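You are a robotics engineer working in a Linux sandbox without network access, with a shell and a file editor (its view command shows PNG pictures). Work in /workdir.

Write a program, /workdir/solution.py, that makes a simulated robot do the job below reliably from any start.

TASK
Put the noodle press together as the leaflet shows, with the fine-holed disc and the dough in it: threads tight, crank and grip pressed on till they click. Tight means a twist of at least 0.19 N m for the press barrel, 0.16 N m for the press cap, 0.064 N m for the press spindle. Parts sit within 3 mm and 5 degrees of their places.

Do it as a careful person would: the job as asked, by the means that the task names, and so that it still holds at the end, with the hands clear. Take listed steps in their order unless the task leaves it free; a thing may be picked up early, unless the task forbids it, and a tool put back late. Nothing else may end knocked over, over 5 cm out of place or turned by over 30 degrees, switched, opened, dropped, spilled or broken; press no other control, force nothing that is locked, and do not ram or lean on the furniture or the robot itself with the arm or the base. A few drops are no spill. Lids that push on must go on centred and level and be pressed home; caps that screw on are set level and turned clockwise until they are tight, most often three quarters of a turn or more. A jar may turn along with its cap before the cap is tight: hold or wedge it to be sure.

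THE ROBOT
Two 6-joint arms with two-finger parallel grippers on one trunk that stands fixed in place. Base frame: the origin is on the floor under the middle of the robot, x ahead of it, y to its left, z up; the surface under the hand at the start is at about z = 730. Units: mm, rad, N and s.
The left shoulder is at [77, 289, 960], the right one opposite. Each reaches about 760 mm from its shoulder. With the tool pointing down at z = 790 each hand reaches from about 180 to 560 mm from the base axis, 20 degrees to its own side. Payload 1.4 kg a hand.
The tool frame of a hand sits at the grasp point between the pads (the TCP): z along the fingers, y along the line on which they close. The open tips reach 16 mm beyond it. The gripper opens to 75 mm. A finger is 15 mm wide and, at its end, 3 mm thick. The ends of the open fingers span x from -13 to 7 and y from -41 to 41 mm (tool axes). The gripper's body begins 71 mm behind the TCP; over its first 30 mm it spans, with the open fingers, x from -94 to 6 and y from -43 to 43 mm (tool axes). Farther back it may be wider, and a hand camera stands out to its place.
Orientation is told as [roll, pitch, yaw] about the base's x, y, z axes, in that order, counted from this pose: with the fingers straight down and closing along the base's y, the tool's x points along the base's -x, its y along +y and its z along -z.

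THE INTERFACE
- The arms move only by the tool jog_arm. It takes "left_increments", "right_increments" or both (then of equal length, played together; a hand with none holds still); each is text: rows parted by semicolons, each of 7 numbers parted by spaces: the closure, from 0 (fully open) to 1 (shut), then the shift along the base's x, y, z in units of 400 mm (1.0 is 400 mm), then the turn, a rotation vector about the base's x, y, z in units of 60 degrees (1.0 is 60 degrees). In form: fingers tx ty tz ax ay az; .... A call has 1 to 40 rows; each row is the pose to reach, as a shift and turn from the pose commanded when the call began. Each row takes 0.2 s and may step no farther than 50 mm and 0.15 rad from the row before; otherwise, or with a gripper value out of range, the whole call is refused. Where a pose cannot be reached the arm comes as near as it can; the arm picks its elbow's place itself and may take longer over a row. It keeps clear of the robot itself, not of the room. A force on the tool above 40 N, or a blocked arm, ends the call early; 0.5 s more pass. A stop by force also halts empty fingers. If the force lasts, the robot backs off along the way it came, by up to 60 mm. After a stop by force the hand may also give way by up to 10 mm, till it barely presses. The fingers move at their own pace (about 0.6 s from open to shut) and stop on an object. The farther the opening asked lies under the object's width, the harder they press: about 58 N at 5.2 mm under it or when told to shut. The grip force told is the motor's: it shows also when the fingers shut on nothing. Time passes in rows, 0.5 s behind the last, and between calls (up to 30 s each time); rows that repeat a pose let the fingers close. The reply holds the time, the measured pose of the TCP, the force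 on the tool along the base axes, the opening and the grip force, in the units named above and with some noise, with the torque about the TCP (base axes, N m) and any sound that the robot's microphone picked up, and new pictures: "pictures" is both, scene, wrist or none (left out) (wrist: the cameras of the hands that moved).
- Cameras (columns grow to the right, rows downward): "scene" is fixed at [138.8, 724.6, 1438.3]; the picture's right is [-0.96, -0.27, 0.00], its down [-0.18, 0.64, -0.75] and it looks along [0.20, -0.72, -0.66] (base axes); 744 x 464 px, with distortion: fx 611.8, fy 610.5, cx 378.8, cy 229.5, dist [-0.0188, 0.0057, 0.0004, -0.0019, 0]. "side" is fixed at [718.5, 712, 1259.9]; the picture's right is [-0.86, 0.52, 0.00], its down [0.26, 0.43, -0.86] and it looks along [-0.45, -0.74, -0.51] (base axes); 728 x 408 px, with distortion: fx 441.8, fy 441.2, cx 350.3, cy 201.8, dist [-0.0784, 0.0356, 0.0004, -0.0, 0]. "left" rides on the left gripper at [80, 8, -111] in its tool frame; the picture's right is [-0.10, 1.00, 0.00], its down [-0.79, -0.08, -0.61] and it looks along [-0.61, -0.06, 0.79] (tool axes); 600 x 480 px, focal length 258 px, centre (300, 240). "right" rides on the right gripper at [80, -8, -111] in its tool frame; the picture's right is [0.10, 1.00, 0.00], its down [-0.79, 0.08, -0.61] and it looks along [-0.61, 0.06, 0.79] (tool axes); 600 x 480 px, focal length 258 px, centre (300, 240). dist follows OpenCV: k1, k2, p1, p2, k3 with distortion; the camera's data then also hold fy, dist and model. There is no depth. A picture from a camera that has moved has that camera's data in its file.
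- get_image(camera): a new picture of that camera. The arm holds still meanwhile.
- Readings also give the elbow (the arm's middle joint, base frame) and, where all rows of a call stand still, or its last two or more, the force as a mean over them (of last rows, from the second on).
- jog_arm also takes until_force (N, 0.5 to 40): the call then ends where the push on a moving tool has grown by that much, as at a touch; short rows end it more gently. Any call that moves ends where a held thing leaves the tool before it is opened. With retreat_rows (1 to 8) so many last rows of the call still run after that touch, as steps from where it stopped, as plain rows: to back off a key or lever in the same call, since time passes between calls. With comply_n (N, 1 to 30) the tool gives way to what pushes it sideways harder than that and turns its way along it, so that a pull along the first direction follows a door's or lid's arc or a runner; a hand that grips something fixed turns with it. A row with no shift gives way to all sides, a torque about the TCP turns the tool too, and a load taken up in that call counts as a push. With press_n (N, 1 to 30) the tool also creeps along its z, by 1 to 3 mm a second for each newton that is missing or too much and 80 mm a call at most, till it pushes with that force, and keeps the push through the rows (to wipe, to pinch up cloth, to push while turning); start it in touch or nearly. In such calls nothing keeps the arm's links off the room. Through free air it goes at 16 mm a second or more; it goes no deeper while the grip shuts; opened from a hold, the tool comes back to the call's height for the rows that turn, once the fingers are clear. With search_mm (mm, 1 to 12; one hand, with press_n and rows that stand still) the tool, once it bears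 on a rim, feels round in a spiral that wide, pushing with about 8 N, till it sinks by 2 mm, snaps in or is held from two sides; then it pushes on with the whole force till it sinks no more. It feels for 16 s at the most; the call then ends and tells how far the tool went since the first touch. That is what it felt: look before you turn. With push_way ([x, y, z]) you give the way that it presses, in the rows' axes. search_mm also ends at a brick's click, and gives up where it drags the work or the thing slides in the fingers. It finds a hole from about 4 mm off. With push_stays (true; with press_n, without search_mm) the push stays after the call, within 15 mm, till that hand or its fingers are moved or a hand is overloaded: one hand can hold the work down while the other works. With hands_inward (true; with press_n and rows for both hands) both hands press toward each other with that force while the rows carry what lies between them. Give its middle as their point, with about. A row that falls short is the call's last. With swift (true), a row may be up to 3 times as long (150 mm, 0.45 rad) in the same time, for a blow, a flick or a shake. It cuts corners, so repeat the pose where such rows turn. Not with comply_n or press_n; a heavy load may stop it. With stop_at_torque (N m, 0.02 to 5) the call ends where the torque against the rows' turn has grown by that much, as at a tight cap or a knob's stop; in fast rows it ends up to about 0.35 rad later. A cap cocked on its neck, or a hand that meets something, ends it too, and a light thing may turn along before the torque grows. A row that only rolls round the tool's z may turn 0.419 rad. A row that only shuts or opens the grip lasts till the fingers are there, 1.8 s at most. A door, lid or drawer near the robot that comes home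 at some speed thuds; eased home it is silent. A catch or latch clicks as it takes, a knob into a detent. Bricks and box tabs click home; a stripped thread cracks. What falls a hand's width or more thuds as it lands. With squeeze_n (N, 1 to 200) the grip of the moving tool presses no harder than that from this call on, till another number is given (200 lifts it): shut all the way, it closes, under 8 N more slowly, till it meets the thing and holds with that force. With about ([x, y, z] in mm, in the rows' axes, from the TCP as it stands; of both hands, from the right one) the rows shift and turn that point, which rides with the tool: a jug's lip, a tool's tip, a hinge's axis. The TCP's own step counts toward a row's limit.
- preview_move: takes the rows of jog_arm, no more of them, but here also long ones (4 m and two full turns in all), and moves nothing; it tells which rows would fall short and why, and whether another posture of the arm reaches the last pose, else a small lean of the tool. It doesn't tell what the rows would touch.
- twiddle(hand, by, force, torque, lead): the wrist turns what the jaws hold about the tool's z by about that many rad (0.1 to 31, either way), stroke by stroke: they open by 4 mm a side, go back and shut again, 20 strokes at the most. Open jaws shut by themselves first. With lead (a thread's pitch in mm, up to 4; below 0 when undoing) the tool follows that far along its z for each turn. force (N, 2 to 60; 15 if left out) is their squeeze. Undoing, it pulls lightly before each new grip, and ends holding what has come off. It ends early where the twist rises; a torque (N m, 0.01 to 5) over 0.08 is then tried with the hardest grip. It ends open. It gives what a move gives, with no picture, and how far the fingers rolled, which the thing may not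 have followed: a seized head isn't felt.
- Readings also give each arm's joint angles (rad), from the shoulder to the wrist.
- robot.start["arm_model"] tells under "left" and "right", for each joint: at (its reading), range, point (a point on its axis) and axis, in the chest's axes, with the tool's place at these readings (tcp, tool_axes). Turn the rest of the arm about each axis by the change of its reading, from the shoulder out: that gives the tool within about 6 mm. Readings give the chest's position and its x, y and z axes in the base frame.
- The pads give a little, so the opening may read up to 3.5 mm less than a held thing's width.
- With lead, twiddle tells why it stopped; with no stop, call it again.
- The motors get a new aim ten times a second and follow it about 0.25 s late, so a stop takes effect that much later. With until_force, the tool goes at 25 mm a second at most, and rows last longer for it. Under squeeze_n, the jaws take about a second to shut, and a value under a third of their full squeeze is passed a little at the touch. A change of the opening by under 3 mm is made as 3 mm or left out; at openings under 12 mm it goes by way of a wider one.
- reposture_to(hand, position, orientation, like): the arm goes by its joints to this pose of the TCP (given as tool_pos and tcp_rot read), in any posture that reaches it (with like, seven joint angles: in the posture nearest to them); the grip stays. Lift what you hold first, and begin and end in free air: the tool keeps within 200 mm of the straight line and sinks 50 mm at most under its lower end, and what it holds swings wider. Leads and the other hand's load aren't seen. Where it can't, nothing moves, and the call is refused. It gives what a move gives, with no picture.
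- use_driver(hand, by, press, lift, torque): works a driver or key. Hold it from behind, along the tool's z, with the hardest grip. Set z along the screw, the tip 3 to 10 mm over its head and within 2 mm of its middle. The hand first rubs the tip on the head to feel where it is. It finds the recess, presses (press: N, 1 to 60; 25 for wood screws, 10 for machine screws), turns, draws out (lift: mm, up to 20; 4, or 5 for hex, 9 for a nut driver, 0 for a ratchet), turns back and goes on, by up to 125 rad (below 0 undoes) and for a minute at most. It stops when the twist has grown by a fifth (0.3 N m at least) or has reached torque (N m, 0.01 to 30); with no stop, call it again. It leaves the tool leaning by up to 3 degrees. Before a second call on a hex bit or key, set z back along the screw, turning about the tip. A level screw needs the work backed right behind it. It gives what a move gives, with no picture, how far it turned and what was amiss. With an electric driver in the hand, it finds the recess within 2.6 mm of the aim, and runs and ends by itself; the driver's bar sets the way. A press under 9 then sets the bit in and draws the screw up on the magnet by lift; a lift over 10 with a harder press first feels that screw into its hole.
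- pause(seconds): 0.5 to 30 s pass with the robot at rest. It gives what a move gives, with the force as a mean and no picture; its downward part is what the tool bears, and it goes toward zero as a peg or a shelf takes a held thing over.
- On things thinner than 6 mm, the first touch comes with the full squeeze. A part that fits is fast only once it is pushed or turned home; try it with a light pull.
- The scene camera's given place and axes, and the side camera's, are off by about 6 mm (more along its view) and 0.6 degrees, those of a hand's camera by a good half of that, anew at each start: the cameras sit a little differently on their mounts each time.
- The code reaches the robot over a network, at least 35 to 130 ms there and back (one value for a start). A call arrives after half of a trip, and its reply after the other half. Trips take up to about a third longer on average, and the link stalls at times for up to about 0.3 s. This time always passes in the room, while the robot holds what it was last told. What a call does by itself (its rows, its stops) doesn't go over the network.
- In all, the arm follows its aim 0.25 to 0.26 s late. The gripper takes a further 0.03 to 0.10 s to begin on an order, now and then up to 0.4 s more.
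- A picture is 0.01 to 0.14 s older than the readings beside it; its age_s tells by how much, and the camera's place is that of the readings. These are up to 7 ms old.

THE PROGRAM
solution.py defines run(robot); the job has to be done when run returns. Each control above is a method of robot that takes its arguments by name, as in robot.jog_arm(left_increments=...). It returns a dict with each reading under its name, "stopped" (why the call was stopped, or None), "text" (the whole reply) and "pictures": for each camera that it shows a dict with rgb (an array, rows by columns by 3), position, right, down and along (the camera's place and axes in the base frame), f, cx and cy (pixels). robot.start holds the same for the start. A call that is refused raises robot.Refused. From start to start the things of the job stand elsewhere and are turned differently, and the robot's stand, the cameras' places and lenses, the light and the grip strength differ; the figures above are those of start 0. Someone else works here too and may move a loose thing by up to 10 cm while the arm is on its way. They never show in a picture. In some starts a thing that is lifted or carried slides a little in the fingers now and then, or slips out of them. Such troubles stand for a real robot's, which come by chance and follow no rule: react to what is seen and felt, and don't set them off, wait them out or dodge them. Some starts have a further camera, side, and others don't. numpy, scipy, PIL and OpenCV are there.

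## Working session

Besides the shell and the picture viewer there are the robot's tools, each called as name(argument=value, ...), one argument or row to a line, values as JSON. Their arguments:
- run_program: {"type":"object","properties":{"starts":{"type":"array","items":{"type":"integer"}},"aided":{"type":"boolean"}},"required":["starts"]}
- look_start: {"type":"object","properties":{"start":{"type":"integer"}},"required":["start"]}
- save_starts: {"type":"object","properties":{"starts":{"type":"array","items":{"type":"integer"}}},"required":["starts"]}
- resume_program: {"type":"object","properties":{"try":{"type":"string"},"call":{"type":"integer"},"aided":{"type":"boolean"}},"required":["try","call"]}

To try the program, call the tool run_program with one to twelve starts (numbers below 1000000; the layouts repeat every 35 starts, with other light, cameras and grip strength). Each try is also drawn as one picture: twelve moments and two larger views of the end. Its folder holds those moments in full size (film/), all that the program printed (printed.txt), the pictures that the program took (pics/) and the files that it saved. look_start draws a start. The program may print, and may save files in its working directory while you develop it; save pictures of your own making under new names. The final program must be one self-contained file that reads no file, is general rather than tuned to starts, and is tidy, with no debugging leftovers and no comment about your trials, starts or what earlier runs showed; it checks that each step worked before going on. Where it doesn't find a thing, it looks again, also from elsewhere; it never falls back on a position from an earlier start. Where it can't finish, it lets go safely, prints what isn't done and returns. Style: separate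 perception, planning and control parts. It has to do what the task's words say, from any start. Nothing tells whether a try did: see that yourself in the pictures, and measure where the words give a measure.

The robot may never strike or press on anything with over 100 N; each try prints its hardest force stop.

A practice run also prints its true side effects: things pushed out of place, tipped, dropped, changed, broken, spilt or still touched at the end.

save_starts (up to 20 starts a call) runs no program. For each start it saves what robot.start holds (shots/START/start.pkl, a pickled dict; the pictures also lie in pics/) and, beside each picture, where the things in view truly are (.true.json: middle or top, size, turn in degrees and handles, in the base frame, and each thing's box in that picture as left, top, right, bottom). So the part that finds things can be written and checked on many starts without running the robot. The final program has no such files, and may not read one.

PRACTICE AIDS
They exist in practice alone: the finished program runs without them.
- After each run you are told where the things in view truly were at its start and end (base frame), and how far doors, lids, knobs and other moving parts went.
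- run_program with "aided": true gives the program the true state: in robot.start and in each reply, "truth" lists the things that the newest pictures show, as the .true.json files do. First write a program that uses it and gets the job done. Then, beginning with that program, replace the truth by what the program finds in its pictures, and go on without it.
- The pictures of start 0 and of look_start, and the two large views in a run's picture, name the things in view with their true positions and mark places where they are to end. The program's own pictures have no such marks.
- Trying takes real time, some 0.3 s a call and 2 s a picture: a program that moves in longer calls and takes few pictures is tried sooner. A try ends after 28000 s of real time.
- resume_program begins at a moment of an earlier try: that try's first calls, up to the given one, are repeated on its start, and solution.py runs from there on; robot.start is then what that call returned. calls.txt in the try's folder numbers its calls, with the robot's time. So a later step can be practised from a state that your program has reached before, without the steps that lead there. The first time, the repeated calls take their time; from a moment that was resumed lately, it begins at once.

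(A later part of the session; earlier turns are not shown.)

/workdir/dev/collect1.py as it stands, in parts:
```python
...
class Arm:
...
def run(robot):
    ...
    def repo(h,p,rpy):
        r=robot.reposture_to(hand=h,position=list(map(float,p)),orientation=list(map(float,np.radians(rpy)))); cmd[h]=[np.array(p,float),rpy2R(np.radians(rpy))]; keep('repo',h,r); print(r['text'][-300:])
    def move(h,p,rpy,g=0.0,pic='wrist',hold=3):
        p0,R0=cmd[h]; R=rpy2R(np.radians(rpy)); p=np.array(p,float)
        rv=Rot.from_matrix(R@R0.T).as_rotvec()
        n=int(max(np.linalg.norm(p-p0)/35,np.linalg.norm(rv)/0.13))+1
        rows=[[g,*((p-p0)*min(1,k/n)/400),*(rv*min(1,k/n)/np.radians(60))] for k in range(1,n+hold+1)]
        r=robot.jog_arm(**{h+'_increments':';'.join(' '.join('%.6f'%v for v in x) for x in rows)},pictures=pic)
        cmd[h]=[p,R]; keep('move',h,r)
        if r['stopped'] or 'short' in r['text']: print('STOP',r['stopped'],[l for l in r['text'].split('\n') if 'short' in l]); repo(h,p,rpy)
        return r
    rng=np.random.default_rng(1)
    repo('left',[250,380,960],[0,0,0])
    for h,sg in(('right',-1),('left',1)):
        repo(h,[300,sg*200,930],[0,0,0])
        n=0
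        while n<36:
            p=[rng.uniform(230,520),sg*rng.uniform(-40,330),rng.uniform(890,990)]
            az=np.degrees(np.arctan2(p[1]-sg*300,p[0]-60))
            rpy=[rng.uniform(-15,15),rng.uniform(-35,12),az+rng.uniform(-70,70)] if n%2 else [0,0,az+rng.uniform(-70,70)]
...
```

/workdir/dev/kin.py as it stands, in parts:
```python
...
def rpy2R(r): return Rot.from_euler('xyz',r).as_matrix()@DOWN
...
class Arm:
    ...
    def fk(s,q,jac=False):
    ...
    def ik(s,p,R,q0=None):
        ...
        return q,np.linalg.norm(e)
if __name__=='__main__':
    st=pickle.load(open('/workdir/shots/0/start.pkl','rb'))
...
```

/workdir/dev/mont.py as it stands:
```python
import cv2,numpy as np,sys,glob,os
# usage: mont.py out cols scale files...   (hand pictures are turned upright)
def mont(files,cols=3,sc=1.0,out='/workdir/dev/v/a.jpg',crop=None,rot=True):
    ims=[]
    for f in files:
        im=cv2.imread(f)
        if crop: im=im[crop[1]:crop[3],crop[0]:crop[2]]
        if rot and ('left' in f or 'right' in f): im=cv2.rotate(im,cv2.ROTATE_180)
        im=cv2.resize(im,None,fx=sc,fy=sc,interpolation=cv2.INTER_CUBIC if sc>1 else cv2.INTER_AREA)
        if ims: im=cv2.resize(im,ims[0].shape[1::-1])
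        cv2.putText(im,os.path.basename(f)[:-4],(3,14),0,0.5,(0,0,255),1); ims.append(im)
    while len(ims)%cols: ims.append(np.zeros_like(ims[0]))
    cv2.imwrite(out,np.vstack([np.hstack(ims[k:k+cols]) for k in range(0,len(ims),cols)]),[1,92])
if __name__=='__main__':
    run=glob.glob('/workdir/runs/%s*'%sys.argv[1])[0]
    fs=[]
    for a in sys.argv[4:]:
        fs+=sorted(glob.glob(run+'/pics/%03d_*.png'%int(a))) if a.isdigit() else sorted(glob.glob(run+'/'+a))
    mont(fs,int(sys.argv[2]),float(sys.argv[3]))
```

run_program(
  starts=[0,7],
  aided=true,
)

```text
start 0: the program ran to its end; ended at 366 s after 171 calls; force stops 0; side effects: none; picture: runs/004_start0/film.png
truly, at the start (base frame, mm): fine-holed disc middle [279.0, 185.0, 753.0], turned -90.0 degrees; dough roll middle [495.0, 226.0, 783.0], turned -161.0 degrees; press piston middle [384.0, 268.0, 754.0], turned 86.0 degrees; press barrel middle [290.0, 0.0, 767.0], turned 54.0 degrees; press cap middle [209.0, -92.0, 757.0], turned 25.0 degrees; press spindle middle [459.0, -360.0, 801.0], turned -90.0 degrees; press crank middle [349.0, -365.0, 764.0], turned -90.0 degrees; wooden crank grip middle [472.0, -31.0, 753.0], turned 129.0 degrees; star disc middle [279.0, 100.0, 753.0], turned -90.0 degrees; blue parts board middle [369.0, -70.0, 753.0], turned -90.0 degrees; press ring middle [409.0, -40.0, 751.0], turned -90.0 degrees; ribbon disc middle [279.0, 270.0, 753.0], turned -90.0 degrees; noodle press leaflet middle [701.0, 155.0, 863.0], turned -88.0 degrees
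truly, at the end (base frame, mm): fine-holed disc middle [279.0, 185.0, 753.0], turned -90.0 degrees; dough roll middle [495.0, 226.0, 783.0], turned -161.0 degrees; press piston middle [384.0, 268.0, 754.0], turned 86.0 degrees; press barrel middle [290.0, 0.0, 767.0], turned 54.0 degrees; press cap middle [209.0, -92.0, 757.0], turned 25.0 degrees; press spindle middle [459.0, -360.0, 801.0], turned -90.0 degrees; press crank middle [349.0, -365.0, 764.0], turned -90.0 degrees; wooden crank grip middle [472.0, -31.0, 753.0], turned 129.0 degrees; ribbon disc middle [279.0, 270.0, 753.0], turned -90.0 degrees; star disc middle [279.0, 100.0, 753.0], turned -90.0 degrees; blue parts board middle [369.0, -70.0, 753.0], turned -90.0 degrees; press ring middle [409.0, -40.0, 751.0], turned -90.0 degrees
 row 1 (row 1: joint 4 at its end (1 is at the shoulder); short by 249.0 mm and 0.0 rad; no clear posture reaches the last pose from here)', 'left hand would fall short': 'row 1 (row 1: joint 4 at its end (1 is at the shoulder); short by 249.0 mm and 0.0 rad; no clear posture reaches the last pose from here)', 'truth': [{'name': 'fine-holed disc', 'centre': [279.0, 185.0, 753.0], 'size': [49.0, 49.0, 2.0], 'yaw': -90.0, 'tilt': 0, 'foot_top_z': [752.0, 754.0]}, {'name': 'dough roll', 'centre': [495.0, 226.0, 783.0], 'size': [41.0, 41.0, 82.0], 'yaw': -161.0, 'tilt': 0, 'foot_top_z': [742.0, 824.0]}, {'name': 'press piston', 'centre': [384.0, 268.0, 754.0], 'size': [43.0, 43.0, 24.0], 'yaw': 86.0, 'tilt': 0, 'foot_top_z': [742.0, 766.0]}, {'name': 'press barrel', 'centre': [290.0, 0.0, 767.0], 'size': [50.0, 50.0, 110.0], 'yaw': 54.0, 'tilt': 90, 'foot_top_z': [742.0, 792.0]}, {'name': 'press cap', 'centre': [209.0, -92.0, 757.0], 'size': [58.0, 58.0, 30.0], 'yaw': 25.0, 'tilt':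 0, 'foot_top_z': [742.0, 772.0]}, {'name': 'press spindle', 'centre': [459.0, -360.0, 801.0], 'size': [22.0, 22.0, 119.0], 'yaw': -90.0, 'tilt': 0, 'foot_top_z': [742.0, 861.0]}, {'name': 'press crank', 'centre': [349.0, -365.0, 764.0], 'size': [69.0, 19.0, 28.0], 'yaw': -90.0, 'tilt': 0, 'foot_top_z': [750.0, 778.0]}, {'name': 'wooden crank grip', 'centre': [472.0, -31.0, 753.0], 'size': [23.0, 23.0, 35.0], 'yaw': 129.0, 'tilt': 88, 'foot_top_z': [741.0, 765.0]}, {'name': 'star disc', 'centre': [279.0, 100.0, 753.0], 'size': [49.0, 49.0, 2.0], 'yaw': -90.0, 'tilt': 0, 'foot_top_z': [752.0, 754.0]}, {'name': 'ribbon disc', 'centre': [279.0, 270.0, 753.0], 'size': [49.0, 48.0, 2.0], 'yaw': -90.0, 'tilt': 0, 'foot_top_z': [752.0, 754.0]}, {'name': 'press ring', 'centre': [409.0, -40.0, 751.0], 'size': [162.0, 62.0, 19.0], 'yaw': -90.0, 'tilt': 0, 'foot_top_z': [742.0, 761.0]}, {'name': 'blue parts board', 'centre': [369.0, -70.0, 753.0], 'size': [860.0, 360.0, 47.0], 'yaw': -90.0, 'tilt': 0, 'foot_top_z': [730.0, 777.0]}, {'name': 'noodle press leaflet', 'centre': [701.0, 155.0, 863.0], 'size': [420.0, 193.0, 265.0], 'yaw': -88.0, 'tilt': 0, 'foot_top_z': [730.0, 995.0]}], 'pictures': {}}

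right_wrist_torque: [-0.03, 0.02, 0.01]
right_grip_width: 75.0
right_gripper_force: 0.1
right_joint angles: [-0.328, -0.089, 0.0, 1.991, 1.234, 1.576, -0.328]
right_elbow: [57.0, -299.0, 1223.0]
chest position: [0.0, 0.1, 959.9]
chest axes: [[1.0, 0.0001, 0.0], [-0.0001, 1.0, 0.0], [0.0, 0.0, 1.0]]

start 7: the program ran to its end; ended at 355 s after 171 calls; force stops 0; side effects: none; picture: runs/004_start7/film.png
truly, at the start (base frame, mm): fine-holed disc middle [379.0, 185.0, 753.0], turned -90.0 degrees; dough roll middle [614.0, 143.0, 783.0], turned -81.0 degrees; press piston middle [484.0, 119.0, 754.0], turned -19.0 degrees; press barrel middle [608.0, -181.0, 767.0], turned -168.0 degrees; press cap middle [382.0, -74.0, 757.0], turned -48.0 degrees; press spindle middle [559.0, -360.0, 801.0], turned -90.0 degrees; press crank middle [449.0, -365.0, 764.0], turned -90.0 degrees; wooden crank grip middle [504.0, -437.0, 753.0], turned 147.0 degrees; star disc middle [379.0, 100.0, 753.0], turned -90.0 degrees; ribbon disc middle [379.0, 270.0, 753.0], turned -90.0 degrees; blue parts board middle [469.0, -70.0, 753.0], turned -90.0 degrees; press ring middle [509.0, -40.0, 751.0], turned -90.0 degrees
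truly, at the end (base frame, mm): fine-holed disc middle [379.0, 185.0, 753.0], turned -90.0 degrees; dough roll middle [614.0, 143.0, 783.0], turned -81.0 degrees; press piston middle [484.0, 119.0, 754.0], turned -19.0 degrees; press barrel middle [608.0, -181.0, 767.0], turned -168.0 degrees; press cap middle [382.0, -74.0, 757.0], turned -48.0 degrees; press spindle middle [559.0, -360.0, 801.0], turned -90.0 degrees; press crank middle [449.0, -365.0, 764.0], turned -90.0 degrees; wooden crank grip middle [504.0, -437.0, 753.0], turned 147.0 degrees; ribbon disc middle [379.0, 270.0, 753.0], turned -90.0 degrees; star disc middle [379.0, 100.0, 753.0], turned -90.0 degrees; blue parts board middle [469.0, -70.0, 753.0], turned -90.0 degrees
: [-0.0, 0.0, 960.1]
chest axes: [[1.0, -0.0001, 0.0], [0.0001, 1.0, 0.0], [0.0, 0.0, 1.0]]
{'stopped': None, 'text': 'left hand would fall short: row 1 (row 1: joint 4 at its end (1 is at the shoulder); short by 249.0 mm and 0.0 rad; no clear posture reaches the last pose from here)', 'left hand would fall short': 'row 1 (row 1: joint 4 at its end (1 is at the shoulder); short by 249.0 mm and 0.0 rad; no clear posture reaches the last pose from here)', 'truth': [{'name': 'fine-holed disc', 'centre': [379.0, 185.0, 753.0], 'size': [49.0, 49.0, 2.0], 'yaw': -90.0, 'tilt': 0, 'foot_top_z': [752.0, 754.0]}, {'name': 'dough roll', 'centre': [614.0, 143.0, 783.0], 'size': [41.0, 41.0, 82.0], 'yaw': -81.0, 'tilt': 0, 'foot_top_z': [742.0, 824.0]}, {'name': 'press piston', 'centre': [484.0, 119.0, 754.0], 'size': [43.0, 43.0, 24.0], 'yaw': -19.0, 'tilt': 0, 'foot_top_z': [742.0, 766.0]}, {'name': 'press barrel', 'centre': [608.0, -181.0, 767.0], 'size': [50.0, 50.0, 110.0], 'yaw': -168.0, 'tilt': 90, 'foot_top_z': [742.0, 792.0]}, {'name':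 'press cap', 'centre': [382.0, -74.0, 757.0], 'size': [58.0, 58.0, 30.0], 'yaw': -48.0, 'tilt': 0, 'foot_top_z': [742.0, 772.0]}, {'name': 'press spindle', 'centre': [559.0, -360.0, 801.0], 'size': [22.0, 22.0, 119.0], 'yaw': -90.0, 'tilt': 0, 'foot_top_z': [742.0, 861.0]}, {'name': 'press crank', 'centre': [449.0, -365.0, 764.0], 'size': [69.0, 19.0, 28.0], 'yaw': -90.0, 'tilt': 0, 'foot_top_z': [750.0, 778.0]}, {'name': 'wooden crank grip', 'centre': [504.0, -437.0, 753.0], 'size': [23.0, 23.0, 35.0], 'yaw': 147.0, 'tilt': 88, 'foot_top_z': [741.0, 765.0]}, {'name': 'star disc', 'centre': [379.0, 100.0, 753.0], 'size': [49.0, 49.0, 2.0], 'yaw': -90.0, 'tilt': 0, 'foot_top_z': [752.0, 754.0]}, {'name': 'ribbon disc', 'centre': [379.0, 270.0, 753.0], 'size': [49.0, 48.0, 2.0], 'yaw': -90.0, 'tilt': 0, 'foot_top_z': [752.0, 754.0]}, {'name': 'press ring', 'centre': [509.0, -40.0, 751.0], 'size': [162.0, 62.0, 19.0], 'yaw': -90.0, 'tilt': 0, 'foot_top_z': [742.0, 761.0]}, {'name': 'blue parts board', 'centre': [469.0, -70.0, 753.0], 'size': [860.0, 360.0, 47.0], 'yaw': -90.0, 'tilt': 0, 'foot_top_z': [730.0, 777.0]}], 'pictures': {}}

right_wrist_torque: [-0.02, -0.01, 0.02]
right_grip_width: 75.0
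right_gripper_force: 0.0
right_joint angles: [-0.33, -0.087, 0.0, 1.991, 1.236, 1.58, -0.325]
right_elbow: [57.0, -298.8, 1222.9]
chest position: [-0.0, 0.0, 960.1]
chest axes: [[1.0, 0.0001, 0.0], [-0.0001, 1.0, 0.0], [0.0, 0.0, 1.0]]
```

```bash
cd /workdir; ls runs runs/*/
```

```text
runs:
003_start0
004_start0
004_start7

runs/003_start0/:
calls.txt
film
film.png
pics
printed.txt
solution.py

runs/004_start0/:
calls.txt
film
film.png
log.pkl
pics
printed.txt
solution.py

runs/004_start7/:
calls.txt
film
film.png
log.pkl
pics
printed.txt
solution.py
```

```bash
cd /workdir; cat > dev/an1.py <<'E'
import pickle,numpy as np,sys
sys.path.insert(0,'dev')
from kin import *
np.set_printoptions(precision=3,suppress=True,linewidth=200)
for run in ('004_start0','004_start7'):
  L=pickle.load(open(f'runs/{run}/log.pkl','rb'))
  print(run,'wall',L[-1]['wall']-L[0]['wall'])
  for h in('right','left'):
    a=Arm(L[0],h)
    E=[];D=[];T=[];prev=None;S=[]
    for d in L[1:]:
        if d['hand']!=h: continue
        q=np.array(d[h+'_joint angles'])[a.idx]; p,R,J,P=a.fk(q,True)
        pm=np.array(d[h+'_tool_pos']);Rm=rpy2R(d[h+'_tcp_rot'])
        E.append(np.r_[pm-p,1000*Rot.from_matrix(Rm@R.T).as_rotvec()])
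        qc,e=a.ik(*d['cmd'][h],q); qm,_=a.ik(pm,Rm,q)
        if d['kind']=='move':
            J=J.copy();J[:3]/=1000
            tau=J.T@np.r_[d[h+'_mean force'],d[h+'_wrist_torque']]
            D.append(qc-qm);T.append(tau);S.append(qc-prev)
        prev=qc
    E=np.array(E);D=np.array(D);T=np.array(T);S=np.array(S)
    print(h,'fk err mean',E.mean(0),'sd',E.std(0))
    print(' kp',[np.polyfit(D[:,j],T[:,j],1).round(2) for j in range(6)],[np.corrcoef(D[:,j],T[:,j])[0,1].round(2) for j in range(6)])
    if run.endswith('0') and h=='right':
        for k in list(range(14))+list(range(36,67)): print(k,(S[k]*1000).round(0),(D[k]*1000).round(0))
E
python3 dev/an1.py
```

```text
004_start0 wall 261.30691051483154
right fk err mean [-0.031 -0.055  0.047  0.17   0.129 -0.039] sd [0.265 0.222 0.278 0.956 1.183 0.837]
 kp [array([-20.96,  -0.  ]), array([18.01,  0.1 ]), array([-82.1 ,  -0.15]), array([27.39,  0.  ]), array([-3.09,  0.01]), array([-6.13,  0.01])] [np.float64(-0.67), np.float64(0.6), np.float64(-0.9), np.float64(0.45), np.float64(-0.24), np.float64(-0.58)]
0 [ -260.   170.  -105.   -65.     0. -1320.] [ -4.   7.  -8. -10.   1.  -4.]
1 [ 498.  -76. -196.  245.  165. 2100.] [  5.  -3. -10.  14.   6.   8.]
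2 [ -165.   503.  -526.    50.  -165. -1760.] [-4. 13. -7.  9. -7. -8.]
3 [ 262. -701. 1054. -680.  309. 1266.] [  4. -14.  12. -15.   3.   4.]
4 [-905. -112.  -53.  493. -309.  169.] [  0.   7. -10.   7.  -6.  12.]
5 [ 252.   98.  -67. -562. -324. -969.] [  8.   9. -13. -13.  -4.  -7.]
6 [ 257.  345. -290.  477.  324. -519.] [ 5.  9. -9.  8.  7. -8.]
7 [-103. -187.  240. -427.  307. 1664.] [  2. -14.   8. -10.   5.   9.]
8 [-219.  559. -815.  630. -307. -930.] [ -4.  15. -11.   9.  -6. -10.]
9 [ 562.  -58.  -58. -117.  106. -956.] [  6.  -8.  -8. -11.   8.  -5.]
10 [ 166. -337.  682. -112. -106.  632.] [  5. -16.  10. -13.  -8.   5.]
11 [-360.  -23. -168.  279.   60.   35.] [-4. -2. -9. 14.  8.  8.]
12 [-215. -275.  284.  -98.  -60. 1034.] [ -7. -11.  10. -14.  -8.   4.]
13 [  531.   221.  -256.   -73.   -74. -1553.] [  6.  10. -12. -10.  -7.  -9.]
36 [ 172.   42.  134.  149. -140.  868.] [ 6. 10.  0. 11. -8. 10.]
37 [-3.  6. -9.  3.  0. -3.] [ 3. 15. -7. 12. -8.  6.]
38 [-3.  6. -9.  3. -0. -3.] [  2.  15. -15.  14.  -7.   5.]
39 [-3.  6. -9.  3. -0. -3.] [ -1.  17. -20.  17.  -7.   2.]
40 [-3.  6. -9.  3. -0. -3.] [ -1.  15. -15.  16.  -7.   1.]
41 [ -5.  13. -19.   6.  -0.  -5.] [ -4.  15. -17.  18.  -7.  -4.]
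42 [ 3. -6.  9. -3.  0.  3.] [-2.  9. -9. 17. -8. -2.]
43 [ 3. -6.  9. -3.  0.  3.] [-1.  3.  1. 14. -8.  1.]
44 [ 3. -6.  9. -3.  0.  3.] [-1. -4.  3. 10. -8.  3.]
45 [ 3. -6.  9. -3.  0.  3.] [ 2. -8.  4.  9. -6.  5.]
46 [ 3. -6.  9. -3. -0.  3.] [  3. -16.   6.   5.  -8.   6.]
47 [ 3. -6.  9. -3.  0.  3.] [  3. -15.   7.   3.  -8.   6.]
48 [  6. -13.  18.  -5.  -0.   6.] [  5. -14.   4.  -2.  -7.  10.]
49 [  6. -13.  17.  -5.  -0.   6.] [  4. -12.   4.  -7.  -8.   9.]
50 [ -6.  13. -18.   5.   0.  -6.] [  0.   0. -14.  -2.  -7.   4.]
51 [ -6.  13. -18.   5.   0.  -5.] [ -1.  11. -12.   5.  -6.   1.]
52 [ 5.  4. -5.  1.  0.  5.] [  1.  16. -16.   5.  -6.   4.]
53 [ 5.  4. -5.  2.  0.  5.] [  3.  14. -15.   7.  -7.   8.]
54 [ 5.  4. -5.  2.  0.  5.] [  5.  13. -13.   7.  -6.   8.]
55 [ 5.  4. -5.  2.  0.  5.] [  5.  13. -14.   8.  -6.  10.]
56 [  9.   8. -11.   3.   0.   9.] [  4.  13. -11.  11.  -7.   9.]
57 [-5. -4.  5. -2. -0. -5.] [ 1. 10. -7. 10. -5.  4.]
58 [-5. -4.  5. -2. -0. -5.] [-2.  6. -1.  8. -5.  0.]
59 [-5. -4.  5. -2. -0. -5.] [-4.  2.  5.  7. -6. -4.]
60 [-5. -4.  5. -2. -0. -5.] [-5. -3.  8.  5. -6. -5.]
61 [-5. -4.  5. -2.  0. -5.] [-6. -5.  6.  3. -7. -8.]
62 [-5. -4.  5. -2.  0. -5.] [-5. -8.  5.  4. -7. -7.]
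63 [-10.  -7.  10.  -3.   0. -10.] [ -4. -16.   4.  -2.  -6.  -6.]
64 [-10.  -7.  10.  -3.   0. -10.] [ -5. -16.   6.  -3.  -6.  -7.]
65 [ 10.   7. -10.   3.  -0.  10.] [ 1. -8. -5. -0. -6.  2.]
66 [ 10.   7. -10.   3.  -0.  10.] [  6.  -2. -13.   1.  -6.   8.]
left fk err mean [-0.086 -0.001  0.083  0.134  0.303  0.128] sd [0.278 0.244 0.249 0.847 1.172 0.984]
 kp [array([-17.46,   0.02]), array([19.12,  0.07]), array([-77.8 ,  -0.22]), array([41.43, -0.09]), array([-2.48, -0.  ]), array([-3.94,  0.01])] [np.float64(-0.57), np.float64(0.66), np.float64(-0.88), np.float64(0.56), np.float64(-0.25), np.float64(-0.36)]
004_start7 wall 253.4805052280426
right fk err mean [ 0.027 -0.017 -0.164 -0.071 -0.209 -0.127] sd [0.257 0.225 0.238 0.795 1.103 0.918]
 kp [array([-17.56,  -0.  ]), array([14.83,  0.12]), array([-56.  ,   0.04]), array([34.  ,  0.07]), array([-1.36,  0.02]), array([-5.16,  0.02])] [np.float64(-0.63), np.float64(0.6), np.float64(-0.79), np.float64(0.54), np.float64(-0.12), np.float64(-0.53)]
left fk err mean [-0.086  0.037 -0.158 -0.077  0.414 -0.178] sd [0.235 0.24  0.263 0.885 1.154 0.877]
 kp [array([-11.49,  -0.01]), array([18.02,  0.05]), array([-59.83,  -0.12]), array([22.26,  0.  ]), array([-3.31, -0.01]), array([-3.87,  0.01])] [np.float64(-0.41), np.float64(0.66), np.float64(-0.8), np.float64(0.37), np.float64(-0.4), np.float64(-0.34)]
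```

```bash
cd /workdir; cat > dev/an2.py <<'E'
import pickle,numpy as np,sys
sys.path.insert(0,'dev')
from kin import *
from scipy.optimize import least_squares
np.set_printoptions(precision=2,suppress=True,linewidth=200)
L=pickle.load(open(f'runs/004_start0/log.pkl','rb'))
for d in L[3:6]:
    print(d['pictures'].keys(),[ (t['name'],t.get('box'),[k for k in t if k not in('name','centre','size','yaw','tilt','foot_top_z')]) for t in d['truth']][:3])
    h=d['hand'];c=d['pictures'][h];R=rpy2R(d[h+'_tcp_rot'])
    print(R.T@(c['position']-d[h+'_tool_pos']),(R.T@np.array([c['right'],c['down'],c['along']]).T).T.round(4).tolist())
E
python3 dev/an2.py; ls runs/004_start0/pics | head -14
```

```text
dict_keys(['right']) [('fine-holed disc', None, []), ('dough roll', None, []), ('press piston', None, [])]
[  80.17   -8.31 -111.08] [[0.097, 0.9953, -0.0012], [-0.7872, 0.0761, -0.612], [-0.6089, 0.0603, 0.7908]]
dict_keys(['right']) [('fine-holed disc', None, []), ('dough roll', None, []), ('press piston', None, [])]
[  80.25   -7.58 -110.89] [[0.0993, 0.9951, -0.0001], [-0.7873, 0.0786, -0.6115], [-0.6085, 0.061, 0.7912]]
dict_keys(['right']) [('fine-holed disc', None, []), ('dough roll', None, []), ('press piston', None, [])]
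[  80.4    -8.44 -111.36] [[0.0976, 0.9952, -0.001], [-0.7875, 0.0766, -0.6115], [-0.6086, 0.0605, 0.7912]]
000_left.json
000_left.png
000_right.json
000_right.png
000_scene.json
000_scene.png
000_side.json
000_side.png
003_right.json
003_right.png
005_right.json
005_right.png
006_right.json
006_right.png
```

```bash
cd /workdir; cat > dev/an3.py <<'E'
import pickle,numpy as np,sys,cv2
np.set_printoptions(precision=2,suppress=True,linewidth=200)
ims=[]
for s in range(35):
    d=pickle.load(open(f'shots/{s}/start.pkl','rb'))
    o=[]
    for h in('left','right'):
        im=cv2.GaussianBlur(d['pictures'][h]['rgb'].astype(np.float32),(0,0),1)
        lg=np.log(im+4); b=lg[...,2]-lg[...,0]
        top=b[:200]; th=np.percentile(top,90)
        m=top>th-0.15
        raw=d['pictures'][h]['rgb'].astype(np.float32)
        o.append((np.median(im[:200][m],0).round().astype(int).tolist(),np.median(im[430:470,260:340].reshape(-1,3),0).round().astype(int).tolist(),round(float(np.median(np.abs((raw-im)[:200][m]))),1)))
    if s%3==0: print(s,o)
    if s in(2,3,8,21,23,27,31,32): ims.append(cv2.rotate(d['pictures']['left']['rgb'][:,:,::-1],cv2.ROTATE_180))
cv2.imwrite('dev/v/a.jpg',cv2.resize(np.vstack([np.hstack(ims[:4]),np.hstack(ims[4:])]),None,fx=.8,fy=.8,interpolation=cv2.INTER_AREA))
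E
python3 dev/an3.py
```

```text
0 [([113, 122, 117], [29, 27, 24], 0.5), ([99, 109, 107], [27, 25, 23], 0.4)]
3 [([96, 110, 115], [18, 18, 16], 0.8), ([107, 123, 131], [24, 23, 22], 0.4)]
6 [([104, 112, 109], [22, 19, 16], 0.5), ([114, 122, 118], [32, 29, 24], 0.9)]
9 [([117, 129, 132], [39, 36, 34], 0.5), ([130, 146, 153], [28, 27, 25], 0.5)]
12 [([142, 145, 140], [35, 30, 25], 0.8), ([147, 155, 156], [40, 39, 38], 0.7)]
15 [([92, 99, 98], [21, 20, 18], 0.5), ([113, 122, 123], [20, 18, 16], 0.6)]
18 [([110, 136, 140], [20, 22, 20], 0.4), ([122, 139, 140], [27, 27, 24], 1.2)]
21 [([138, 157, 158], [40, 39, 35], 0.4), ([158, 179, 182], [49, 48, 44], 0.4)]
24 [([168, 180, 176], [48, 44, 40], 0.6), ([162, 173, 170], [33, 29, 24], 1.2)]
27 [([94, 85, 77], [41, 36, 33], 0.9), ([70, 68, 55], [43, 42, 39], 0.9)]
30 [([119, 132, 133], [28, 27, 24], 0.6), ([124, 139, 141], [27, 25, 22], 1.1)]
33 [([131, 139, 141], [34, 30, 28], 0.5), ([137, 152, 156], [39, 38, 35], 0.4)]
```

View /workdir/dev/v/a.jpg

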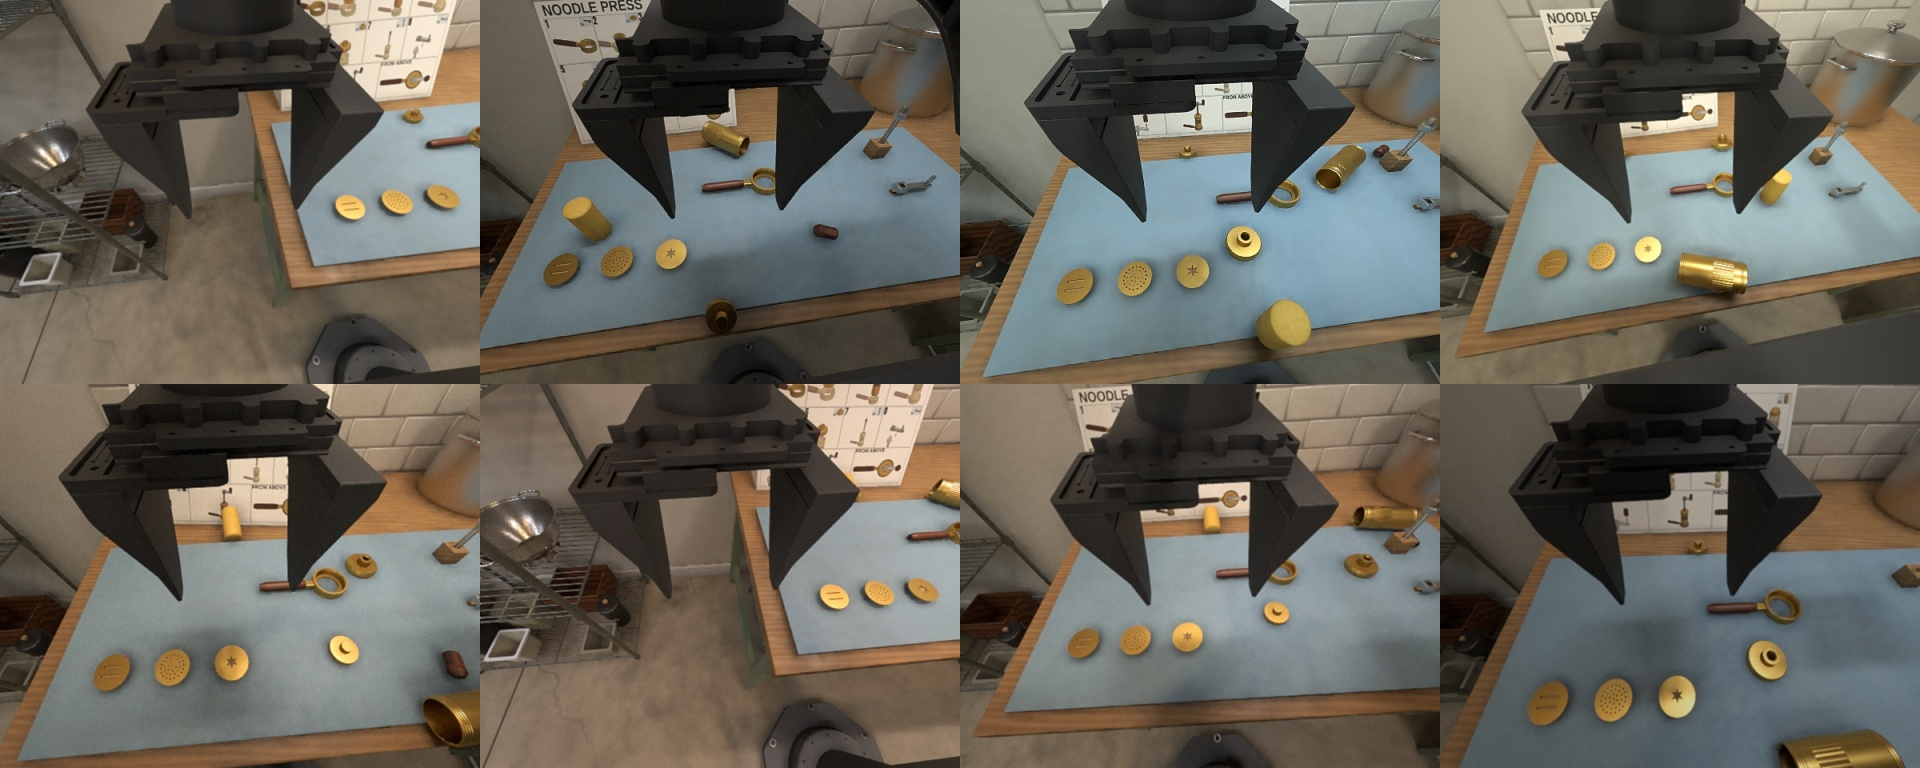

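```bash
cd /workdir; cat > dev/an4.py <<'E'
import pickle,numpy as np,sys,cv2
sys.path.insert(0,'dev')
from kin import *
from scipy.optimize import least_squares
from scipy.ndimage import map_coordinates as mc
np.set_printoptions(precision=2,suppress=True,linewidth=200)
def edges(rgb):
    im=cv2.GaussianBlur(rgb.astype(np.float32),(0,0),0.8)
    wb=np.median(im[440:475,260:340].reshape(-1,3),0); wb=(wb+2)/(wb+2).mean()
    im=im/wb
    be=np.log(im[...,2]+5)-np.log(im[...,0]+5)
    m=((be>0.06)&(im[...,1]>45)).astype(np.uint8); m=cv2.morphologyEx(m,cv2.MORPH_OPEN,np.ones((3,3)))
    n,lab,st,_=cv2.connectedComponentsWithStats(m); m=np.isin(lab,[i for i in range(1,n) if st[i,4]>1500]).astype(np.uint8)
    sm=cv2.GaussianBlur(m.astype(np.float32),(0,0),2); gx=cv2.Sobel(sm,5,1,0); gy=cv2.Sobel(sm,5,0,1)
    P=np.vstack([c[::2,0] for c in cv2.findContours(m,cv2.RETR_LIST,cv2.CHAIN_APPROX_NONE)[0]]).astype(float)
    P=P[(P[:,0]>7)&(P[:,0]<592)&(P[:,1]>7)&(P[:,1]<472)]
    N=-np.c_[mc(gx,P.T[::-1],order=1),mc(gy,P.T[::-1],order=1)]; N/=np.linalg.norm(N,axis=1)[:,None]+1e-9
    t=np.arange(-4,6.1,0.5); S=P[:,None]+t[None,:,None]*N[:,None]
    pr=mc(be,[S[...,1],S[...,0]],order=1)
    a=pr[:,:2].mean(1); b=pr[:,-5:-2].mean(1); ok=(a>0.08)&(b<-0.35)
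    f=np.clip((pr-b[:,None])/(a-b+1e-6)[:,None],0,1)[:,:-3]
    off=t[0]-0.25+f.sum(1)*0.5
    return (P+off[:,None]*N)[ok],N[ok]
def load(run,h):
    L=pickle.load(open(f'runs/{run}/log.pkl','rb')); a=Arm(L[0],h); out=[]
    T={t['name']:t for t in L[0]['truth']}
    for d in L[1:]:
        if d['hand']!=h or h not in d['pictures']: continue
        c=d['pictures'][h]; rgb=cv2.imdecode(c['rgb'],1)[:,:,::-1]
        P,N=edges(rgb); q=np.array(d[h+'_joint angles'])[a.idx]
        pm=np.array(d[h+'_tool_pos']);Rm=rpy2R(d[h+'_tcp_rot'])
        qm,_=a.ik(pm,Rm,q); qc,_=a.ik(*d['cmd'][h],q)
        Rc=np.array([c['right'],c['down'],c['along']]).T
        out.append(dict(P=P,N=N,q=(qm+q)/2,D=qc-qm,pm=pm,Rm=Rm,c=c,rgb=rgb,Rc=Rc,mp=Rm.T@(c['position']-pm),mR=Rm.T@Rc))
    return a,T,out
def resid(pc,Rc,P,bc):
    r=np.c_[(P-[300,240])/257.9,np.ones(len(P))]@Rc.T; r/=np.linalg.norm(r,axis=1)[:,None]
    res=[]
    for ax,sg,hw in((0,1,180),(0,-1,180),(1,1,430),(1,-1,430)):
        e=np.array([bc[0],bc[1],742.]); e[ax]+=sg*hw
        if sg*(pc[ax]-e[ax])>0: e[2]=730
        dr=np.zeros(3); dr[1-ax]=1
        n=np.cross(e-pc,dr); n/=np.linalg.norm(n)
        res.append(257.9*r@n)
    res=np.array(res); return res
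if __name__=='__main__':
  D={}
  for run in ('004_start0','004_start7'):
    for h in('right','left'): D[run,h]=load(run,h)
  pickle.dump(D,open('dev/an4.pkl','wb'))
E
python3 dev/an4.py; cat > dev/an5.py <<'E'
from an4 import *
D=pickle.load(open('dev/an4.pkl','rb'))
def grav(a,q):
    p,R,J,P=a.fk(q,True); ax=J[3:].T
    coms=[None,(P[1]+P[2])/2,(P[2]+P[3])/2,(P[3]+P[4])/2,(P[4]+P[5])/2,P[5]+R[:,2]*30]; m=[0,1.4,1.0,.45,.35,.7]
    return np.array([sum(m[k]*9.81e-3*np.dot(ax[j],np.cross(coms[k]-P[j],[0,0,-1])) for k in range(max(j,1),6)) for j in range(6)])
for key,(a,T,F) in D.items():
    bc=T['blue parts board']['centre']
    mp=np.mean([f['mp'] for f in F],0); mR=Rot.from_matrix([f['mR'] for f in F]).mean().as_matrix()
    for f in F: f['g']=grav(a,f['q']); f['s']=np.clip(f['D']/np.array([5,14,10,12,7,8])*1e3,-1,1)
    def pose(x,f):
        q=f['q']+x[:6]*1e-3+x[12:18]*1e-3*f['g']+x[18:24]*1e-3*f['s']+x[24:30]*1e-3*np.tanh(f['g']/0.05)
        p,R=a.fk(q); return p+R@(mp+x[6:9]),R@Rot.from_rotvec(x[9:12]*1e-3).as_matrix()@mR
    sig=np.r_[[50]*6,[3]*3,[6]*3,[30]*6,[10]*6,[10]*6]
    x=np.zeros(30)
    for name,idx,gates in(('off',list(range(12)),(40,20,10,6)),('+flex',list(range(18)),(5,3)),('+play',list(range(24)),(3,2)),('+gplay',list(range(30)),(2,))):
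      for gate in gates:
        sel=[]
        for f in F:
            r=resid(*pose(x,f),f['P'],bc); k=np.abs(r).argmin(0); ok=np.abs(r).min(0)<gate; ok[np.arange(len(ok))%3>0]=False; sel.append((f['P'][ok],k[ok]))
        def fun(y):
            z=x.copy(); z[idx]=y
            return np.concatenate([resid(*pose(z,f),P,bc)[k,np.arange(len(k))] for f,(P,k) in zip(F,sel)]+[y/sig[idx]])
        o=least_squares(fun,x[idx],loss='cauchy',f_scale=gate/4,max_nfev=8); x[idx]=o.x
      print(key,name,'n',len(o.fun),'med',np.median(np.abs(o.fun)).round(3),*[x[i:i+6].round(1) for i in range(0,len(idx),6)])
E
time python3 dev/an5.py
```

```text
('004_start0', 'right') off n 4379 med 0.717 [  2.   22.8  18.9 -16.2  26.3 -27.4] [-1.2 -1.8 -7.2  6.3  2.6  0.5]
('004_start0', 'right') +flex n 4111 med 0.452 [  3.5  62.8 -25.1  25.7  29.8 -24.1] [ 1.4 -2.9 -1.5  1.2 -2.9  0.3] [ 0.  -2.1 -2.   6.5 55.2  0. ]
('004_start0', 'right') +play n 4041 med 0.277 [  4.3  66.3 -47.2  28.4  27.4 -23.3] [ 0.9 -3.2 -2.2  2.1 -3.3  0.1] [ 0.  -2.   2.  -3.7 30.5  0. ] [-3.8 -1.3 -0.7 -2.2 -1.7  0.3]
('004_start0', 'right') +gplay n 4042 med 0.273 [  4.2  66.8 -49.8  27.6  27.5 -23.4] [ 1.  -3.2 -2.5  1.9 -3.3  0.1] [ 0.  -2.1  2.7 -5.3 29.7  0. ] [-3.8 -1.3 -0.7 -2.2 -1.7  0.3] [ 0.   0.3 -0.4  0.4 -0.1  0. ]
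('004_start0', 'left') off n 3332 med 0.767 [ -8.8  33.7  -1.3 -10.2  -6.9 -16.4] [ -2.1  -3.  -10.1   1.2   3.2   1.3]
('004_start0', 'left') +flex n 3204 med 0.549 [ -2.1  51.5 -72.7  16.5  -0.4  -8.9] [-0.2 -1.6 -5.1  4.9 -2.5  0.7] [ 0.  -1.4  8.7 -7.5 35.7  0. ]
('004_start0', 'left') +play n 3097 med 0.359 [ -9.   56.9 -17.2  28.   -6.8 -16.6] [ 0.7 -3.  -3.8  2.1 -1.   0.5] [ 0.  -1.1 -6.2 13.5 -0.9 -0. ] [-4.8 -2.4 -0.8 -0.8 -1.6  1.1]
('004_start0', 'left') +gplay n 3050 med 0.305 [-10.3  50.1 -20.3  27.   -6.8 -18. ] [ 0.4 -2.9 -2.5  2.2 -1.6  0.5] [ 0.  -0.8 -5.1 13.1 -4.2  0. ] [-4.3 -2.6 -1.1 -1.  -1.6  0.8] [ 0.   0.4 -0.5  2.7  0.   0. ]
('004_start7', 'right') off n 5723 med 0.575 [ -7.4   9.9  11.4 -27.5 -40.5 -12.2] [  2.8  -0.7  -5.    0.9 -10.    0.2]
('004_start7', 'right') +flex n 5497 med 0.445 [ -9.1 -24.4  70.9 -27.3 -40.  -14.1] [ 0.3 -0.6 -0.5  2.  -6.4  0.1] [ -0.    1.9 -10.   18.5  32.6   0. ]
('004_start7', 'right') +play n 5088 med 0.295 [ -9.1 -25.2  67.8 -20.  -40.8 -14.5] [ 0.6 -0.8  0.9  1.6 -6.7  0.2] [  0.    2.  -10.8  19.   19.8  -0. ] [-2.3 -0.3 -0.5 -1.9 -1.5  0. ]
('004_start7', 'right') +gplay n 5092 med 0.27 [ -9.9 -24.8  51.2 -22.3 -40.  -15.2] [ 0.7 -0.7  0.5  1.1 -6.   0.2] [ 0.   2.  -7.2 12.2 -2.3  0. ] [-2.3 -0.4 -0.4 -1.7 -1.6 -0.1] [-0.  -0.5  0.4  1.8  2.3  0. ]
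('004_start7', 'left') off n 3874 med 0.578 [ 4.9 18.2 -6.3 -0.8 10.7 56.1] [  6.6   2.6 -11.4  -3.5  -9.9  -1.5]
('004_start7', 'left') +flex n 3726 med 0.522 [ 4.4 16.9 20.2  3.1 10.4 55.9] [ 6.5  2.4 -9.8 -3.9 -9.3 -0.8] [ 0.   0.1 -6.3 11.4 -3.1  0. ]
('004_start7', 'left') +play n 3514 med 0.347 [ 5.5 18.  27.4  3.4 11.2 58.5] [  6.2   2.4 -10.2  -4.8  -9.7  -0.5] [ -0.    0.4  -7.9  12.3 -18.3  -0. ] [-1.6 -2.   0.5  0.7 -1.5 -0.4]
('004_start7', 'left') +gplay n 3462 med 0.308 [  3.7  12.3  25.4 -35.9  10.6  56.7] [ 5.6  2.4 -9.  -4.8 -9.5 -0.5] [  0.    0.6  -7.2  12.3 -11.2  -0. ] [-1.8 -2.5  0.1  0.8 -1.8 -0.5] [ 0.   0.4  0.5 40.4 -0.8  0. ]
real	0m45.167s
user	1m7.428s
sys	0m0.177s
```

```bash
cd /workdir; python3 - <<'E'
src=open('dev/collect1.py').read()
head=src[:src.index("    rng=np.random.default_rng(1)")].replace("; print(r['text'][-300:])","")
body='''    def mv(h,p,rpy,**k):
        e=arm[h].ik(np.array(p,float),rpy2R(np.radians(rpy)))[1]
        if e>0.1: print('unreachable',h,p,rpy); return
        return move(h,p,rpy,**k)
    repo('left',[250,250,960],[0,0,0]); repo('right',[300,-200,960],[0,0,0])
    mv('right',[300,-170,900],[0,0,0])
    mv('left',[320,60,900],[0,-40,-90]); mv('left',[380,60,930],[0,-40,-95])
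    mv('right',[300,-170,900],[0,0,90],pic='none'); mv('left',[300,90,900],[0,-40,-90])
    mv('right',[300,-170,900],[0,0,-80],pic='none'); mv('left',[300,60,900],[0,-40,-90])
    mv('left',[250,250,960],[0,0,0])
    mv('right',[400,-220,900],[0,0,0])
    for g in (0,.25,.5,.75,1): mv('right',[400,-220,900],[0,0,0],g=g,hold=6)
    for p,rpy in [([409,-90,790],[0,0,0]),([415,-90,790],[0,-30,0]),([415,-90,790],[0,0,80]),([470,-31,790],[0,-10,10]),([470,-31,790],[0,0,110]),([470,-31,800],[0,-35,10]),
        ([330,0,850],[0,0,0]),([290,0,830],[0,0,54]),([290,0,830],[0,0,130]),([230,-92,830],[0,0,90]),([209,-92,800],[0,0,90]),([215,-80,810],[0,-30,100]),([300,-250,850],[0,0,0]),
        ([349,-365,800],[0,0,0]),([365,-365,810],[0,-35,0]),([349,-365,800],[0,0,-90]),([349,-365,900],[0,0,0]),([459,-360,890],[0,0,0]),([459,-360,885],[0,-40,0]),([420,-360,850],[0,-50,0]),([350,-360,950],[0,0,0]),([250,-380,960],[0,0,0])]:
        mv('right',p,rpy)
    for p,rpy in [([279,185,790],[0,0,0]),([290,185,790],[0,-35,-50]),([384,268,800],[0,0,0]),([390,268,800],[0,-35,0]),([440,226,870],[0,-20,0]),([495,226,850],[0,-10,0]),([470,226,850],[0,-45,0]),([300,226,950],[0,0,0])]:
        mv('left',p,rpy)
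    pickle.dump(log,open('log.pkl','wb'))
'''
open('solution.py','w').write(head+body)
E
```

```text
(no output)
```

run_program(
  starts=[0],
  aided=true,
)

```text
start 0: the program crashed; ended at 71 s after 28 calls; force stops 0; side effects: none; picture: runs/005_start0/film.png
truly, at the start (base frame, mm): fine-holed disc middle [279.0, 185.0, 753.0], turned -90.0 degrees; dough roll middle [495.0, 226.0, 783.0], turned -161.0 degrees; press piston middle [384.0, 268.0, 754.0], turned 86.0 degrees; press barrel middle [290.0, 0.0, 767.0], turned 54.0 degrees; press cap middle [209.0, -92.0, 757.0], turned 25.0 degrees; press spindle middle [459.0, -360.0, 801.0], turned -90.0 degrees; press crank middle [349.0, -365.0, 764.0], turned -90.0 degrees; wooden crank grip middle [472.0, -31.0, 753.0], turned 129.0 degrees; star disc middle [279.0, 100.0, 753.0], turned -90.0 degrees; blue parts board middle [369.0, -70.0, 753.0], turned -90.0 degrees; press ring middle [409.0, -40.0, 751.0], turned -90.0 degrees; ribbon disc middle [279.0, 270.0, 753.0], turned -90.0 degrees; noodle press leaflet middle [701.0, 155.0, 863.0], turned -88.0 degrees
truly, at the end (base frame, mm): fine-holed disc middle [279.0, 185.0, 753.0], turned -90.0 degrees; dough roll middle [495.0, 226.0, 783.0], turned -161.0 degrees; press piston middle [384.0, 268.0, 754.0], turned 86.0 degrees; press barrel middle [290.0, 0.0, 767.0], turned 54.0 degrees; press cap middle [209.0, -92.0, 757.0], turned 25.0 degrees; press spindle middle [459.0, -360.0, 801.0], turned -90.0 degrees; press crank middle [349.0, -365.0, 764.0], turned -90.0 degrees; wooden crank grip middle [472.0, -31.0, 753.0], turned 129.0 degrees; blue parts board middle [369.0, -70.0, 753.0], turned -90.0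 degrees; press ring middle [409.0, -40.0, 751.0], turned -90.0 degrees; ribbon disc middle [279.0, 270.0, 753.0], turned -90.0 degrees; star disc middle [279.0, 100.0, 753.0], turned -90.0 degrees
STOP None ["right hand out of reach, approached as far as the arm can: row 1 (row 1: the arm would meet the robot's body; short by 3.0 mm and 0.0 rad)"]
Traceback (most recent call last):
  File "solution.py", line 68, in run
    mv('right',p,rpy)
    ~~^^^^^^^^^^^^^^^
  File "solution.py", line 56, in mv
    return move(h,p,rpy,**k)
  File "solution.py", line 51, in move
    if r['stopped'] or 'short' in r['text']: print('STOP',r['stopped'],[l for l in r['text'].split('\n') if 'short' in l]); repo(h,p,rpy)
                                                                                                                            ~~~~^^^^^^^^^
  File "solution.py", line 43, in repo
    r=robot.reposture_to(hand=h,position=list(map(float,p)),orientation=list(map(float,np.radians(rpy)))); cmd[h]=[np.array(p,float),rpy2R(np.radians(rpy))]; keep('repo',h,r)
Refused: it found no way there; nothing moved
```

```bash
cd /workdir; ls runs/005_start0/pics | grep png | tr '\n' ' '; python3 dev/mont.py 005 2 1.3 4 5 8 11
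```

```text
000_left.png 000_right.png 000_scene.png 000_side.png 003_right.png 004_left.png 006_left.png 009_left.png 012_left.png 013_left.png 015_right.png 016_right.png 018_right.png 019_right.png 020_right.png 022_right.png 023_right.png 024_right.png 026_right.png 027_right.png 029_right.png 030_right.png 032_right.png 033_right.png 034_right.png 036_right.png 037_right.png 
```

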